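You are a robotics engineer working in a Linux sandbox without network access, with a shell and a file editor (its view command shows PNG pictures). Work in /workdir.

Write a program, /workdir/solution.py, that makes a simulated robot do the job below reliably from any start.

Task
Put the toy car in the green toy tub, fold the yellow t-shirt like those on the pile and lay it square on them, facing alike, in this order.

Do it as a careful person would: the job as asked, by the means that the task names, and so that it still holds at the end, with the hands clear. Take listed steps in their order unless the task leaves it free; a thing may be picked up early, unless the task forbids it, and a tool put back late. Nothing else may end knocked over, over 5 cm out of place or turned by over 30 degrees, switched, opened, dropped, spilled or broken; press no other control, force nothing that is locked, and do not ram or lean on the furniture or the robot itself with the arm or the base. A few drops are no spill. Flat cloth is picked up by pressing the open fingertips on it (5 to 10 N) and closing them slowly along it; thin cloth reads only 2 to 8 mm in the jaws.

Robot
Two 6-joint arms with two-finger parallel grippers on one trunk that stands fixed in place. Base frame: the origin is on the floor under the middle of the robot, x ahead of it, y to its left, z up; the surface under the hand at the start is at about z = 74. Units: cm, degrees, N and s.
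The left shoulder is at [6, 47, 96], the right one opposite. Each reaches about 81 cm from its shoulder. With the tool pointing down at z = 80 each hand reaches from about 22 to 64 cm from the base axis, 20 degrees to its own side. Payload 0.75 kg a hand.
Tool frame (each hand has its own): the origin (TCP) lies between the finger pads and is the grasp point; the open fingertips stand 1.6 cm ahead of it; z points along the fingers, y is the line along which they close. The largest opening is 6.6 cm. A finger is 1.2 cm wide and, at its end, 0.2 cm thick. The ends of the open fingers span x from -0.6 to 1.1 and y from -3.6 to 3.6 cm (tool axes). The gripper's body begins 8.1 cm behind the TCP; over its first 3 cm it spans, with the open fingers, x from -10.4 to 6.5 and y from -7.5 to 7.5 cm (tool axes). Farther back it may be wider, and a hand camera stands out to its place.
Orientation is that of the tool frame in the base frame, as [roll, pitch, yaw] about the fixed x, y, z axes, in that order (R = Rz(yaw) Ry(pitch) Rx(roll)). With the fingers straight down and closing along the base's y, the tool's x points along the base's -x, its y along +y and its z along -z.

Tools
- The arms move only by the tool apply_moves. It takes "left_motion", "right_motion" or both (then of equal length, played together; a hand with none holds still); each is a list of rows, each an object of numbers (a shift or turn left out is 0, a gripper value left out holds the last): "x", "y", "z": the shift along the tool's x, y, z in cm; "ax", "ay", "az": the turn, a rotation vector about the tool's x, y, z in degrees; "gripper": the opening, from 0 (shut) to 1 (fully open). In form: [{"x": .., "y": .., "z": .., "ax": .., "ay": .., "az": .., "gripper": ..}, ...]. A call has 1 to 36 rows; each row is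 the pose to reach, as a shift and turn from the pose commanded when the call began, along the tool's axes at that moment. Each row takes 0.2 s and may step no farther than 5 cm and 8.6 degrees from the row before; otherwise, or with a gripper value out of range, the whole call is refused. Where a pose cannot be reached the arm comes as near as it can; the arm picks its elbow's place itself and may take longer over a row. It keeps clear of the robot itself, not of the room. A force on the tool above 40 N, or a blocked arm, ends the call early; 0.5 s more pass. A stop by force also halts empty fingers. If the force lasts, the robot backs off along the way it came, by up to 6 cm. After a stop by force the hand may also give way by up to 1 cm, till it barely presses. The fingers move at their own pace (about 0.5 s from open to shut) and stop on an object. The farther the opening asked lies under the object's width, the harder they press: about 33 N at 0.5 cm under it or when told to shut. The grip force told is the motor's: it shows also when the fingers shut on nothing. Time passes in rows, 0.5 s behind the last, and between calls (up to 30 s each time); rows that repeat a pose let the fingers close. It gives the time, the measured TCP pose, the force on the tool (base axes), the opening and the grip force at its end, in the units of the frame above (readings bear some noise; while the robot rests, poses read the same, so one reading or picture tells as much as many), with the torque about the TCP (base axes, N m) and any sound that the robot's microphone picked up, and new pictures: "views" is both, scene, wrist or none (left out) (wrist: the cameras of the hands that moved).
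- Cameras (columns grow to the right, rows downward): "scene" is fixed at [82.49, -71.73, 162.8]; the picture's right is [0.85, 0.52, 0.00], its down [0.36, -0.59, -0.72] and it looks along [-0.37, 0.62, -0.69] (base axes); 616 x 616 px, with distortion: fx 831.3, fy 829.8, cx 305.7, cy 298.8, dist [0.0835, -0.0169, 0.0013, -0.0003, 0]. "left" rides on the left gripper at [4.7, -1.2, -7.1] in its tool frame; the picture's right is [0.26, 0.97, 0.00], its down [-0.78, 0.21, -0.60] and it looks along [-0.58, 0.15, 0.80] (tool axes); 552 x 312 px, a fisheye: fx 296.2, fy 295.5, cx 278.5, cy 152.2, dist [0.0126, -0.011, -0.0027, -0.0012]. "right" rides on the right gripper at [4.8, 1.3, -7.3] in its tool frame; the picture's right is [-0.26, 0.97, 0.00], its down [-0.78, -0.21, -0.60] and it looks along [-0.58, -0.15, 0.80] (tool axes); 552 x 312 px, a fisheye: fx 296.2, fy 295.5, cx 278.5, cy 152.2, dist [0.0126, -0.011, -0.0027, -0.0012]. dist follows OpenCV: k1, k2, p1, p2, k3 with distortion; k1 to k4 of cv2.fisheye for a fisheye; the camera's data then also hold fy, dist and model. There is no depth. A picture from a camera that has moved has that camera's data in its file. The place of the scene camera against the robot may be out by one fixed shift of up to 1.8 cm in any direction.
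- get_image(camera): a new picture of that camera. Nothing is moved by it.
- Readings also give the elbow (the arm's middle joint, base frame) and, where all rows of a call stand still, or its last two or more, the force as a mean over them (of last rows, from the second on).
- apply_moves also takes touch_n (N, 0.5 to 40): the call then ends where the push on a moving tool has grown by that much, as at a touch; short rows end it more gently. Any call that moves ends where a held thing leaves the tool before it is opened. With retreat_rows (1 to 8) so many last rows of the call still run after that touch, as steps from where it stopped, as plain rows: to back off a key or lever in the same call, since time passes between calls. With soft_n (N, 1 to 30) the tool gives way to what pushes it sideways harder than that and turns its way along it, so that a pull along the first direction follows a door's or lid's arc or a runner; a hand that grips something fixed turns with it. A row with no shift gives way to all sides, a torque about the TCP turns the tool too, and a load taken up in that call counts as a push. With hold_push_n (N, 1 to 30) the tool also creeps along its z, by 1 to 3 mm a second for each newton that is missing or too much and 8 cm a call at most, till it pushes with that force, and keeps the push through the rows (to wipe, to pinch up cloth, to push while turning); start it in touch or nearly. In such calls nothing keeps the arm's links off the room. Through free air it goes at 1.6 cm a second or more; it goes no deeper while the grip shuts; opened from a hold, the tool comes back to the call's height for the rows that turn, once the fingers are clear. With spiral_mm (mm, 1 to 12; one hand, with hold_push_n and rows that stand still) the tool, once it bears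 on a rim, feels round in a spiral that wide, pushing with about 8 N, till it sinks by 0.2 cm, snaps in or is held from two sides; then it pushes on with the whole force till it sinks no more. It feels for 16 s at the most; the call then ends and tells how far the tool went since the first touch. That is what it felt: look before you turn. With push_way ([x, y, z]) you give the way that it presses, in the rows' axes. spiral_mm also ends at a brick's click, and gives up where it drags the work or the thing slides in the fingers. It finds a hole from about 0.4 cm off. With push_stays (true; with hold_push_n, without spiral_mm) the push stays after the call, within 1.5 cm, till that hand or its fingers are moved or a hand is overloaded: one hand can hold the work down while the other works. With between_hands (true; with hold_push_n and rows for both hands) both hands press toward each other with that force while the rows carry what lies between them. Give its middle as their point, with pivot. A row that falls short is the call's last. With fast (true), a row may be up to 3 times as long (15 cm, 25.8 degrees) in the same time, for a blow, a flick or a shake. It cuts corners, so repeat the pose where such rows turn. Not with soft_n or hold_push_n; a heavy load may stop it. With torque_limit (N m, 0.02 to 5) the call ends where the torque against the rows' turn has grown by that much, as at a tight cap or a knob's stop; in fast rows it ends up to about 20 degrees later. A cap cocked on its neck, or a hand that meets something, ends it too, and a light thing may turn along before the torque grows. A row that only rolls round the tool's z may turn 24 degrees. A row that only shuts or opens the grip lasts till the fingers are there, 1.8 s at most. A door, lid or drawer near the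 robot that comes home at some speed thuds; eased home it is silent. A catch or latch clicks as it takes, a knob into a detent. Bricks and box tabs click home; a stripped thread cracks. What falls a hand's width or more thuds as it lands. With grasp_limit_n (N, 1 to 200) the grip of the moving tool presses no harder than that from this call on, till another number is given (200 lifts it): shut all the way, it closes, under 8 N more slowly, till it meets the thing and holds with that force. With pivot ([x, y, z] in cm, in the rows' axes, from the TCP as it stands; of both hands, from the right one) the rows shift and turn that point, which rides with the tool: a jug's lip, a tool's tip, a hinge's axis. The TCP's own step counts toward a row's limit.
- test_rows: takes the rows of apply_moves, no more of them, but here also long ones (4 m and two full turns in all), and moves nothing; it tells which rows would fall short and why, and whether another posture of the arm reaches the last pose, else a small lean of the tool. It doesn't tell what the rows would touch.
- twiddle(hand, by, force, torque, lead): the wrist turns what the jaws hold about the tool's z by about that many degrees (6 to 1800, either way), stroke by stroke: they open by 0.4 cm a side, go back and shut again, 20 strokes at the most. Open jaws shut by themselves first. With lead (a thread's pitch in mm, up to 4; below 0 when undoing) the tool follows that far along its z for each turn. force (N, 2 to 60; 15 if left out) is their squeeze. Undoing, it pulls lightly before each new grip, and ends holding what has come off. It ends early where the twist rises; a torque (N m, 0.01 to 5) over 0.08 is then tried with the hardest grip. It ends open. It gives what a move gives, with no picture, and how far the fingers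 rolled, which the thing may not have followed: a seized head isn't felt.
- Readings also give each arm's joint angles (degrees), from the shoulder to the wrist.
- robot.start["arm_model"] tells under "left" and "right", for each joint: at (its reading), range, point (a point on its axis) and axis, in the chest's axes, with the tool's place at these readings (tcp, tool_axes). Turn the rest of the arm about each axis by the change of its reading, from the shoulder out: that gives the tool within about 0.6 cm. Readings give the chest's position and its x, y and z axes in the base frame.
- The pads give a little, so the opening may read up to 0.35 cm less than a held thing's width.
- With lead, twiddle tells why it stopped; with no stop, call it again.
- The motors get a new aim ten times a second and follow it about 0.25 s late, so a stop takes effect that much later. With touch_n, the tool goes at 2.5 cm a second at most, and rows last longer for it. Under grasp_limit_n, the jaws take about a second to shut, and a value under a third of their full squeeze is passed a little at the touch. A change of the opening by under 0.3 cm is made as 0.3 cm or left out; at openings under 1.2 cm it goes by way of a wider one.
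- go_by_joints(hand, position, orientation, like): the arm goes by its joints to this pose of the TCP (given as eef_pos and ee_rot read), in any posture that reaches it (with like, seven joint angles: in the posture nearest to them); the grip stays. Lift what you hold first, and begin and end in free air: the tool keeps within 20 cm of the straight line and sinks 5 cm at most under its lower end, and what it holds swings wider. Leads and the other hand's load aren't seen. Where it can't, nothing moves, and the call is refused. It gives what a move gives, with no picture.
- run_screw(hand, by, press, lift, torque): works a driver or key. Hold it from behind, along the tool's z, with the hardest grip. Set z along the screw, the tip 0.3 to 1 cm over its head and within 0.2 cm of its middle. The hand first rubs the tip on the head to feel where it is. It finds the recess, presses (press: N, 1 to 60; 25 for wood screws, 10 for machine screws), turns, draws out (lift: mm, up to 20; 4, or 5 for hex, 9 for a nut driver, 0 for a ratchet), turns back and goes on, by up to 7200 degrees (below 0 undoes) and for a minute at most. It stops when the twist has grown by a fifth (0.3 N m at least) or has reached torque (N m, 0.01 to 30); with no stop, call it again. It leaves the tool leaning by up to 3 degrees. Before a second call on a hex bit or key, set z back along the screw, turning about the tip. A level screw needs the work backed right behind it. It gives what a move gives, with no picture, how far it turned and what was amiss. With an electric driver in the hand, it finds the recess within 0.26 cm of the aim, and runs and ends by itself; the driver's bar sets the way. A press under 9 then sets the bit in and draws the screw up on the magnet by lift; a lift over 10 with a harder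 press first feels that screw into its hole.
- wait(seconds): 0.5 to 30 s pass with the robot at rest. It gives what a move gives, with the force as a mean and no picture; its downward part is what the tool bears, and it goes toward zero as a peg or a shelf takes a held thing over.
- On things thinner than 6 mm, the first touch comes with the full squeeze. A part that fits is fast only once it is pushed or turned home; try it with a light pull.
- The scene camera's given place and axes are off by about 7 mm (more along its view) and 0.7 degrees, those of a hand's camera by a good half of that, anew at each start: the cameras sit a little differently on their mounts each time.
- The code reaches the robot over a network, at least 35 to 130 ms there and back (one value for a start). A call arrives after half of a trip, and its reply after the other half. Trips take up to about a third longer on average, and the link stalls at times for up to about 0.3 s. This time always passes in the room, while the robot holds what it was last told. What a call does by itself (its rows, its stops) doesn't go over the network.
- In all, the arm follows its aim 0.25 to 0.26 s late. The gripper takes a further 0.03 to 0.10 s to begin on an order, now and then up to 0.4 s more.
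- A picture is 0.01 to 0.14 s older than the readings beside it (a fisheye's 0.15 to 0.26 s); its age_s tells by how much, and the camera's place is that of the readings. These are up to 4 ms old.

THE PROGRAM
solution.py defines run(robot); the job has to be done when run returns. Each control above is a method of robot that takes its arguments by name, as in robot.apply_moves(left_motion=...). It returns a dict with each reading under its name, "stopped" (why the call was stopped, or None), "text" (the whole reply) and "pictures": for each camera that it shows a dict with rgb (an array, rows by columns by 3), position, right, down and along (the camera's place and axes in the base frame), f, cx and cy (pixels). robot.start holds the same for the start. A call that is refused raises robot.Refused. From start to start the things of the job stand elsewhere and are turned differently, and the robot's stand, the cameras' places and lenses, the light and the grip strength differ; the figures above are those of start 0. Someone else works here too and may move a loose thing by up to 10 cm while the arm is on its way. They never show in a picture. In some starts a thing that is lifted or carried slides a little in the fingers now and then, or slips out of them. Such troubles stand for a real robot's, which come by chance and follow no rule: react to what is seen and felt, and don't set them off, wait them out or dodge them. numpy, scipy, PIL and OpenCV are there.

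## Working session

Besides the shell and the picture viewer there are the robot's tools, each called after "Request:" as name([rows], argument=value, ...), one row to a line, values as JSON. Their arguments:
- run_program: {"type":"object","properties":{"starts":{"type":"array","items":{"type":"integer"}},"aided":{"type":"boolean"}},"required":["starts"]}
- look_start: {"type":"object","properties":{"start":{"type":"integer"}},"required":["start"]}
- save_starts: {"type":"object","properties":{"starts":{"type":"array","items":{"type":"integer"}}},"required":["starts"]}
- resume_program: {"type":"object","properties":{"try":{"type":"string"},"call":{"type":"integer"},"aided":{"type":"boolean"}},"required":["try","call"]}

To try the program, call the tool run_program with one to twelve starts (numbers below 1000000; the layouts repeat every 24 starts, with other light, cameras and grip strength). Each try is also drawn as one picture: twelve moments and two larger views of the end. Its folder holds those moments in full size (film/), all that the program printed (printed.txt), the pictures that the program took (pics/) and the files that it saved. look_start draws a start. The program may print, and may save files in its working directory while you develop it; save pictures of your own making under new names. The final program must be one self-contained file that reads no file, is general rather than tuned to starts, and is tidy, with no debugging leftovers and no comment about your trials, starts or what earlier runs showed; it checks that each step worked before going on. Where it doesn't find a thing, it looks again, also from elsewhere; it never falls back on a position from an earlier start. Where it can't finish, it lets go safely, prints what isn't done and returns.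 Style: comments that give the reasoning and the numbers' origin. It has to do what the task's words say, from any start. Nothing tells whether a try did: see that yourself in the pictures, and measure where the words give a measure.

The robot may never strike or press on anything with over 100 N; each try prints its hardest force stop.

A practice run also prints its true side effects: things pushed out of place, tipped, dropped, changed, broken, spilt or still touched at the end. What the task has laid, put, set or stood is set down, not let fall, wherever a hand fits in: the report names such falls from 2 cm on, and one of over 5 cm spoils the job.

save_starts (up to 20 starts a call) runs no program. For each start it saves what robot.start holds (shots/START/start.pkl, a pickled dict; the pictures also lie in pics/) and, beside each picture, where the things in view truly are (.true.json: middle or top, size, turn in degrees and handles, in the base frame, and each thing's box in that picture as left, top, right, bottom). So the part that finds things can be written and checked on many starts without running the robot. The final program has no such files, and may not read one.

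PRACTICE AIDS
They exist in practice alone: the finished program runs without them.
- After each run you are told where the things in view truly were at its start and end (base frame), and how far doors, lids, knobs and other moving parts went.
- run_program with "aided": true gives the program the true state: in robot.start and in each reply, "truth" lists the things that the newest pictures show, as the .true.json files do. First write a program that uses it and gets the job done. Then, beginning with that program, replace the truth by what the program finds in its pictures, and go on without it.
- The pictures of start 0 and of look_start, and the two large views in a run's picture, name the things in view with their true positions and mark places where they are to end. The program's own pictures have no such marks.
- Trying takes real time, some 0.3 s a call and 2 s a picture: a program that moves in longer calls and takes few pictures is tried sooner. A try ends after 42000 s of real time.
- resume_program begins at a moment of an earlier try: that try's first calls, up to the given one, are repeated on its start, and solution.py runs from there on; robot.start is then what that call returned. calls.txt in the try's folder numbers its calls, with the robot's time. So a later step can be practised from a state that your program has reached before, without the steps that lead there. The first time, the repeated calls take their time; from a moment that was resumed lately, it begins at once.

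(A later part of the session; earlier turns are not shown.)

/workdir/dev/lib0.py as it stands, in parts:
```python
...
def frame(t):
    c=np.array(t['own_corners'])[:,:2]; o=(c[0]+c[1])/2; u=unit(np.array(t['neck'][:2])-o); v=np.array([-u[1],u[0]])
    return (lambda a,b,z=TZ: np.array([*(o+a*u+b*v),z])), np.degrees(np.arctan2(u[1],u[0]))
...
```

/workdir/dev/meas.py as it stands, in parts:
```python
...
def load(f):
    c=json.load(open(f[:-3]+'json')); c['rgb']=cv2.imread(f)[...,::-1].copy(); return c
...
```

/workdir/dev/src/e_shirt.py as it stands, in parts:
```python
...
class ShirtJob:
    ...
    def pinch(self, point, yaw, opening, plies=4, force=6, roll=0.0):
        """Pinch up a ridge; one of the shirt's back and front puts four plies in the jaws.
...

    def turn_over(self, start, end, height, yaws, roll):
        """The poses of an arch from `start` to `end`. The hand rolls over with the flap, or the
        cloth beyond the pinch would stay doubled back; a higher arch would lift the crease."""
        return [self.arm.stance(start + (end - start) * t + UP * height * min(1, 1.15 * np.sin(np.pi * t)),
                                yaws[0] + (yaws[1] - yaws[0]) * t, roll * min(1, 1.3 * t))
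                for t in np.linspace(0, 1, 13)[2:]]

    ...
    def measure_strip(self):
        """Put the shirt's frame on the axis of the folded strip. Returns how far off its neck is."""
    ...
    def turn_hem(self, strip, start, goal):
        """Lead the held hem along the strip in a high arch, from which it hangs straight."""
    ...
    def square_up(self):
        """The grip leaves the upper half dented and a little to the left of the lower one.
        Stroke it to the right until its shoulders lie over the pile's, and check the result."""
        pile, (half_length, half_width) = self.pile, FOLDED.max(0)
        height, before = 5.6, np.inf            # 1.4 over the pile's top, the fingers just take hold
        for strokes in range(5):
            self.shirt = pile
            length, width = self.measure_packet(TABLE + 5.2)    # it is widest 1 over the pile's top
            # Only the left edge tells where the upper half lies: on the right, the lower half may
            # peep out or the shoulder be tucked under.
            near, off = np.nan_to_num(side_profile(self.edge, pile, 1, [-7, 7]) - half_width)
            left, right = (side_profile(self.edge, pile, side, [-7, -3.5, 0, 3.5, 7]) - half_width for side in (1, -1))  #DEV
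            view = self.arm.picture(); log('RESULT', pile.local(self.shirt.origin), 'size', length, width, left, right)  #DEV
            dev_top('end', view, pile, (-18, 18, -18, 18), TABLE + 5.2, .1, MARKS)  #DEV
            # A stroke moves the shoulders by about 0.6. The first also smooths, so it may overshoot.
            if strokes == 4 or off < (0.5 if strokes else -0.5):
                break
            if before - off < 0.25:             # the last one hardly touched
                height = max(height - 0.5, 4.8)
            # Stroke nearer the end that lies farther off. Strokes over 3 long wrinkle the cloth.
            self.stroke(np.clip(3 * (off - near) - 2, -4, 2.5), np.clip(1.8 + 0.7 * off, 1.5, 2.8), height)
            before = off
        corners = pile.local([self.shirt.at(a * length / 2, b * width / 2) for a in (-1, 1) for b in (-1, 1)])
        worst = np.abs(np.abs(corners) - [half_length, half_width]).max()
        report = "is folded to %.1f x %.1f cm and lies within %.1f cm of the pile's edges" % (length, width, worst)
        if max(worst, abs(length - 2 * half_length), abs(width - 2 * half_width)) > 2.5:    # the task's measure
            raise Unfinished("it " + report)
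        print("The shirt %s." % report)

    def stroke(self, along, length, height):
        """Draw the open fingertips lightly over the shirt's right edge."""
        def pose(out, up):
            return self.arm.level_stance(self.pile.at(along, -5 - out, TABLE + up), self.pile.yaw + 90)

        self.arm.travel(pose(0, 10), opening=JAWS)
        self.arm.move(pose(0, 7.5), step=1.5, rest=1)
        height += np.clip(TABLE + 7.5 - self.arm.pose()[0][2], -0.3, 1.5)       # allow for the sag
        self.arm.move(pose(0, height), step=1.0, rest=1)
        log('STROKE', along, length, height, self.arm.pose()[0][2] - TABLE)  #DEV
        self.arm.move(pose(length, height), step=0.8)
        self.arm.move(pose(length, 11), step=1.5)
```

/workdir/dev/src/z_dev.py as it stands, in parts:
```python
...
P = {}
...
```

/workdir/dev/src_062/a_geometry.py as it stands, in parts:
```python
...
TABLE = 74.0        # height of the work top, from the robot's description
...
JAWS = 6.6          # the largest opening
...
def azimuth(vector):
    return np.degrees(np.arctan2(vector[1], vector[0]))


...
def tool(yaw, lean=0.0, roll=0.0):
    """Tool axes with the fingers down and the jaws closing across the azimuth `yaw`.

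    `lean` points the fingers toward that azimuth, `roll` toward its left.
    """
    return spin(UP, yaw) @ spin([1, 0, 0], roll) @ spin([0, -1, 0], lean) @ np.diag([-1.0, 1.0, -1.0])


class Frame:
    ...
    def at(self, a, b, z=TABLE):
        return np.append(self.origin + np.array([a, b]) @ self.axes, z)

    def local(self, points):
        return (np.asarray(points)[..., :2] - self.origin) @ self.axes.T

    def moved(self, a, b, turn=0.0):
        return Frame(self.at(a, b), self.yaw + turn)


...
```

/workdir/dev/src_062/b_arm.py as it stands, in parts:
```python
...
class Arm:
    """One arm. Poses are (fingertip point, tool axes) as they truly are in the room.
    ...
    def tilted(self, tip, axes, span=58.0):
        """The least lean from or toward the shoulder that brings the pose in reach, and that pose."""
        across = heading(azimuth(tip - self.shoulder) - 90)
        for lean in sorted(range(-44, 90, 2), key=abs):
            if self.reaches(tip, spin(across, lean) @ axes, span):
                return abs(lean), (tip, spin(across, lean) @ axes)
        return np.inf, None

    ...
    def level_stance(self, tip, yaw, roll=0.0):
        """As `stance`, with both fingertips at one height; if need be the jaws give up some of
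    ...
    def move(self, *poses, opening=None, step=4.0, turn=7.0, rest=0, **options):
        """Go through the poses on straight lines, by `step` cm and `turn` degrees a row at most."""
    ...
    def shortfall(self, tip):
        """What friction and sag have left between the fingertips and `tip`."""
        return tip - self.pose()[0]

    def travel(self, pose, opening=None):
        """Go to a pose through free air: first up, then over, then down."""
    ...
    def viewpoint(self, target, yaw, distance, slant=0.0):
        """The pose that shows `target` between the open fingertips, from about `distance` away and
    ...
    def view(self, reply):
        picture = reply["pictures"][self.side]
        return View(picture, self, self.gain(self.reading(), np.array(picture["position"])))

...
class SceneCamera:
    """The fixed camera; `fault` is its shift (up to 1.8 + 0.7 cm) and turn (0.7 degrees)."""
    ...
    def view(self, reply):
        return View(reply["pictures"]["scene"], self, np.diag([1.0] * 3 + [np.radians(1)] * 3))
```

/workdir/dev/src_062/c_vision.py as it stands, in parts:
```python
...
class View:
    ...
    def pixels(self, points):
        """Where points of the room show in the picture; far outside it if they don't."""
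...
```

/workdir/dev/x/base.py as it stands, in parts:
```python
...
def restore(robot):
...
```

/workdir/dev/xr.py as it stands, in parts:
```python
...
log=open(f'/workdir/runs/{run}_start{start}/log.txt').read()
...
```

View /workdir/dev/s.jpg

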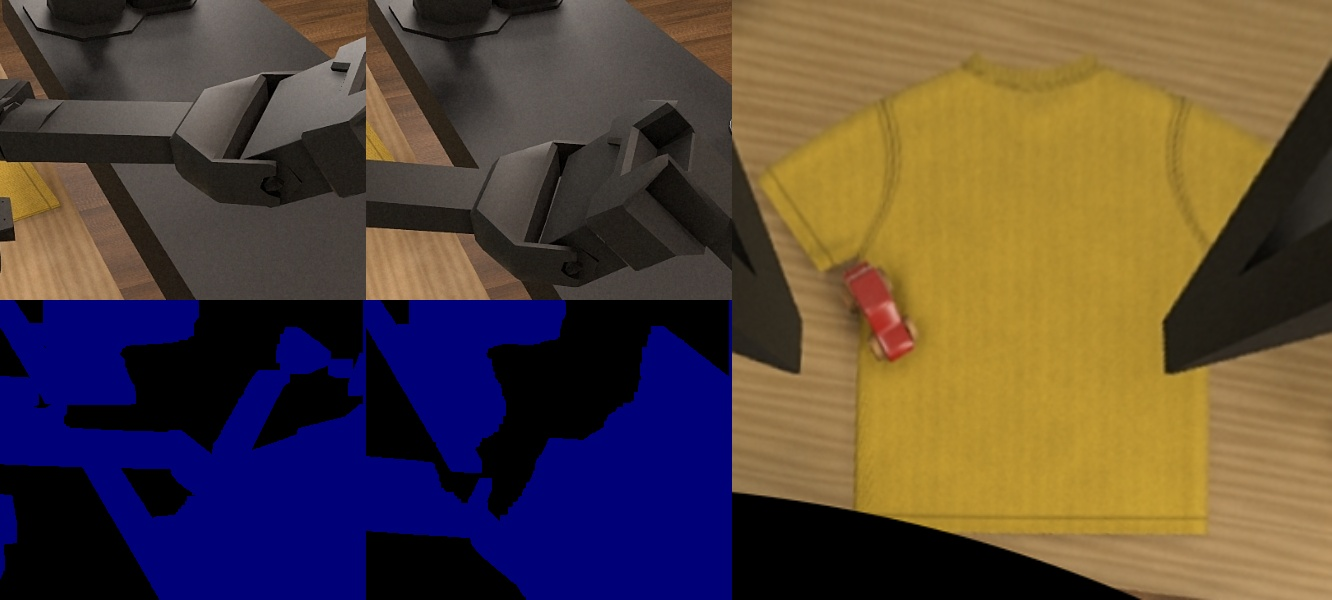

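```bash
cd /workdir && python3 - <<'E'
import sys; sys.path.insert(0,'/workdir/dev'); from meas import *
sc=S.SceneCamera(R); fs=sorted(glob.glob('/workdir/keep/t277/*_scene.png'))
T=[]
for f in fs[1:2]+fs[3:5]:
    c=load(f); v=sc.view({'pictures':{'scene':c}}); x,y=v.pixels(np.array([[50,11.7,77.]]))[0].astype(int); print(x,y,v.masks['green'].sum())
    m=np.dstack([v.hidden*120,v.masks['green']*255,v.masks['red']*255]).astype(np.uint8)
    T.append(cv2.resize(np.vstack([c['rgb'][...,::-1],m]),None,fx=.6,fy=.6,interpolation=cv2.INTER_AREA))
cv2.imwrite('/workdir/dev/s.jpg',np.hstack(T)); print('ok')
l=S.Arm(R,'left')
for p in ((48,-10),(45,-8),(41,-6),(55,-5),(50,-5),(40,-14),(60,0)):
    pt=np.array([*p,76.7]); print(p,np.linalg.norm((pt-l.shoulder)[:2]).round(),l.viewpoint(pt,S.azimuth(pt-l.shoulder),22) is not None, l.tilted(np.array([*p,75.3]),S.tool(0),58.5)[0])
E
```

```text
140 489 14858
140 489 14779
140 489 12752
ok
(48, -10) 71.0 False 36
(45, -8) 67.0 True 26
(41, -6) 64.0 True 14
(55, -5) 71.0 False 38
(50, -5) 68.0 True 28
(40, -14) 70.0 True 32
(60, 0) 72.0 False 38
```

View /workdir/dev/s.jpg

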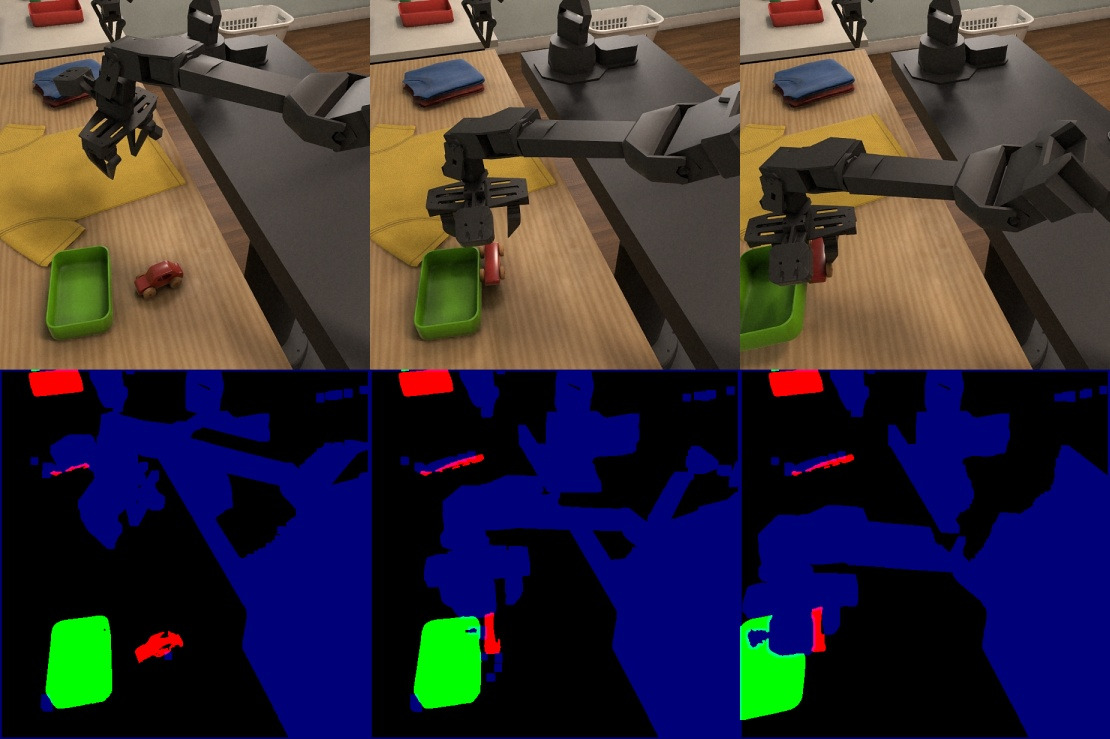

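```bash
cd /workdir; python3 - <<'E'
p='dev/src/e_shirt.py'; s=open(p).read()
def rep(a,b):
    global s
    assert s.count(a)==1,a
    s=s.replace(a,b)
a=s.index('\n    def stroke(self, along')
s=s[:a]
rep('''            self.stroke(np.clip(3 * (off - near) - 2, -4, 2.5), np.clip(1.8 + 0.7 * off, 1.5, 2.8), height)
''','''            along = np.clip(3 * (off - near) - 2, -4, 2.5)
            self.stroke(pile.moved(along, -5), -np.clip(1.8 + 0.7 * off, 1.5, 2.8), height)
''')
rep('''    def turn_over(self, start''','''    def stroke(self, frame, way, height, opening=JAWS):
        """Draw the fingertips, side by side and `height` over the table, from the frame's origin
        to `way` on its left."""
        def pose(b, up):
            return self.arm.level_stance(frame.at(0, b, TABLE + height + up), frame.yaw + 90)

        self.arm.travel(pose(0, 4.5), opening=opening)
        self.arm.move(pose(0, 2), step=1.5, rest=1)
        sag = np.clip(self.arm.shortfall(pose(0, 2)[0])[2], -0.3, 1.5)
        self.arm.move(pose(0, sag), step=1.0, rest=1)
        log('STROKE', self.pile.local(frame.origin)[0], way, height + sag, self.arm.pose()[0][2] - TABLE)  #DEV
        self.arm.move(pose(way, sag), step=0.8)
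        self.arm.move(pose(way, 5.5), step=1.5)

    def turn_over(self, start''')
open(p,'w').write(s)
E
cat > dev/x/r1.py <<'E'

def run(robot):
    restore(robot); arm = right; neck, strip = job.measure_strip(), job.shirt
    for side in (-1, 1):
        job.stroke(strip.moved(P['a'], side * P['b0']), -side * (P['b0'] - P['b1']), P['z'], P['o'])
        job.measure_strip()
    neck, strip = job.measure_strip(), job.shirt; bite = 1.8
    start = job.pinch(strip.at(bite, 0), strip.yaw + 90, 5.4, 4, 7, -5)
    if start is not None: job.turn_hem(strip, strip.local(start)[0], neck - bite - 7.6)
    job.measure_strip()
E
cat > dev/rs.py <<'E'
import cv2,glob,numpy as np,sys
rows=[]
for r in sys.argv[1:]:
    d=glob.glob(f'/workdir/runs/{r}_*')[0]
    fs=sorted(glob.glob(d+'/top_*_strip.png')); ims=[cv2.imread(f)[165:335,110:240] for f in fs[:-1]]+[cv2.imread(fs[-1])[142:312+20,110:240][20:]]
    c=np.hstack(ims+[ims[0]*0]*(6-len(ims))).astype(float); c=np.clip((c/np.percentile(np.hstack(ims)[...,2],95))**1.6*225,0,255).astype(np.uint8); c=cv2.resize(c,None,fx=1.5,fy=1.5,interpolation=cv2.INTER_CUBIC)
    cv2.putText(c,r,(3,16),0,.6,(255,255,255),2); rows.append(c)
    print(r,[l.strip()[:90] for l in open(d+'/log.txt') if l.startswith(('VARIANT','PINCH','STROKE'))],[l.split('width')[1][:20] for l in open(d+'/log.txt') if l.startswith('STRIP')])
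im=np.vstack(rows); im=im[:,:np.where(im.any((0,2)))[0].max()+1]
cv2.imwrite('/workdir/dev/s.jpg',im,[1,92])
E
python3 dev/xr.py 067 274 120 r1 "dict(a=3.5,b0=6.5,b1=0,z=1.6,o=3.0)"
```

```text
dry 60
[45.99, -66.81, -4.37] [34.66, -32.84, 1.54] None
```

```bash
cd /workdir && cat dev/x/r1.py && wc -l dev/src/*
```

```text
def run(robot):
    restore(robot); arm = right; neck, strip = job.measure_strip(), job.shirt
    for side in (-1, 1):
        job.stroke(strip.moved(P['a'], side * P['b0']), -side * (P['b0'] - P['b1']), P['z'], P['o'])
        job.measure_strip()
    neck, strip = job.measure_strip(), job.shirt; bite = 1.8
    start = job.pinch(strip.at(bite, 0), strip.yaw + 90, 5.4, 4, 7, -5)
    if start is not None: job.turn_hem(strip, strip.local(start)[0], neck - bite - 7.6)
    job.measure_strip()
  131 dev/src/a_geometry.py
  273 dev/src/b_arm.py
  192 dev/src/c_vision.py
  163 dev/src/d_car.py
  516 dev/src/e_shirt.py
   60 dev/src/f_run.py
   61 dev/src/z_dev.py
 1396 total
```

Request:
resume_program(try="067_start274", call=120, aided=true)

```text
start 274: the program ran to its end; ended at 302 s after 34 calls; force stops 0; side effects: none; picture: runs/068_start274/film.png
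truly, at the start (base frame, cm): toy car middle [38.5, 15.0, 76.2], turned -146.0 degrees; toy tub top [54.1, 12.2, 74.4], turned -96.0 degrees; yellow t-shirt middle [59.9, -24.9, 74.2], its own corners (two of the hem, then the upper outer ends) [[38.7, -44.0, 74.2], [35.1, -10.9, 74.2], [68.6, 1.4, 74.3], [74.1, -48.8, 74.3]], the middle of its top edge [80.1, -22.7, 74.2], 100% lying open; green toy tub middle [54.1, 12.2, 76.2], turned -96.0 degrees
truly, at the end (base frame, cm): toy car middle [53.5, 12.4, 76.6], turned -96.0 degrees; toy tub top [54.1, 12.2, 74.4], turned -96.0 degrees; yellow t-shirt middle [61.3, -32.8, 75.4], its own corners (two of the hem, then the upper outer ends) [[69.6, -29.5, 75.1], [69.0, -28.5, 75.4], [66.2, -35.0, 75.8], [67.4, -31.0, 74.9]], the middle of its top edge [73.4, -31.3, 74.2], 28% lying open; green toy tub middle [54.1, 12.2, 76.2], turned -96.0 degrees
```

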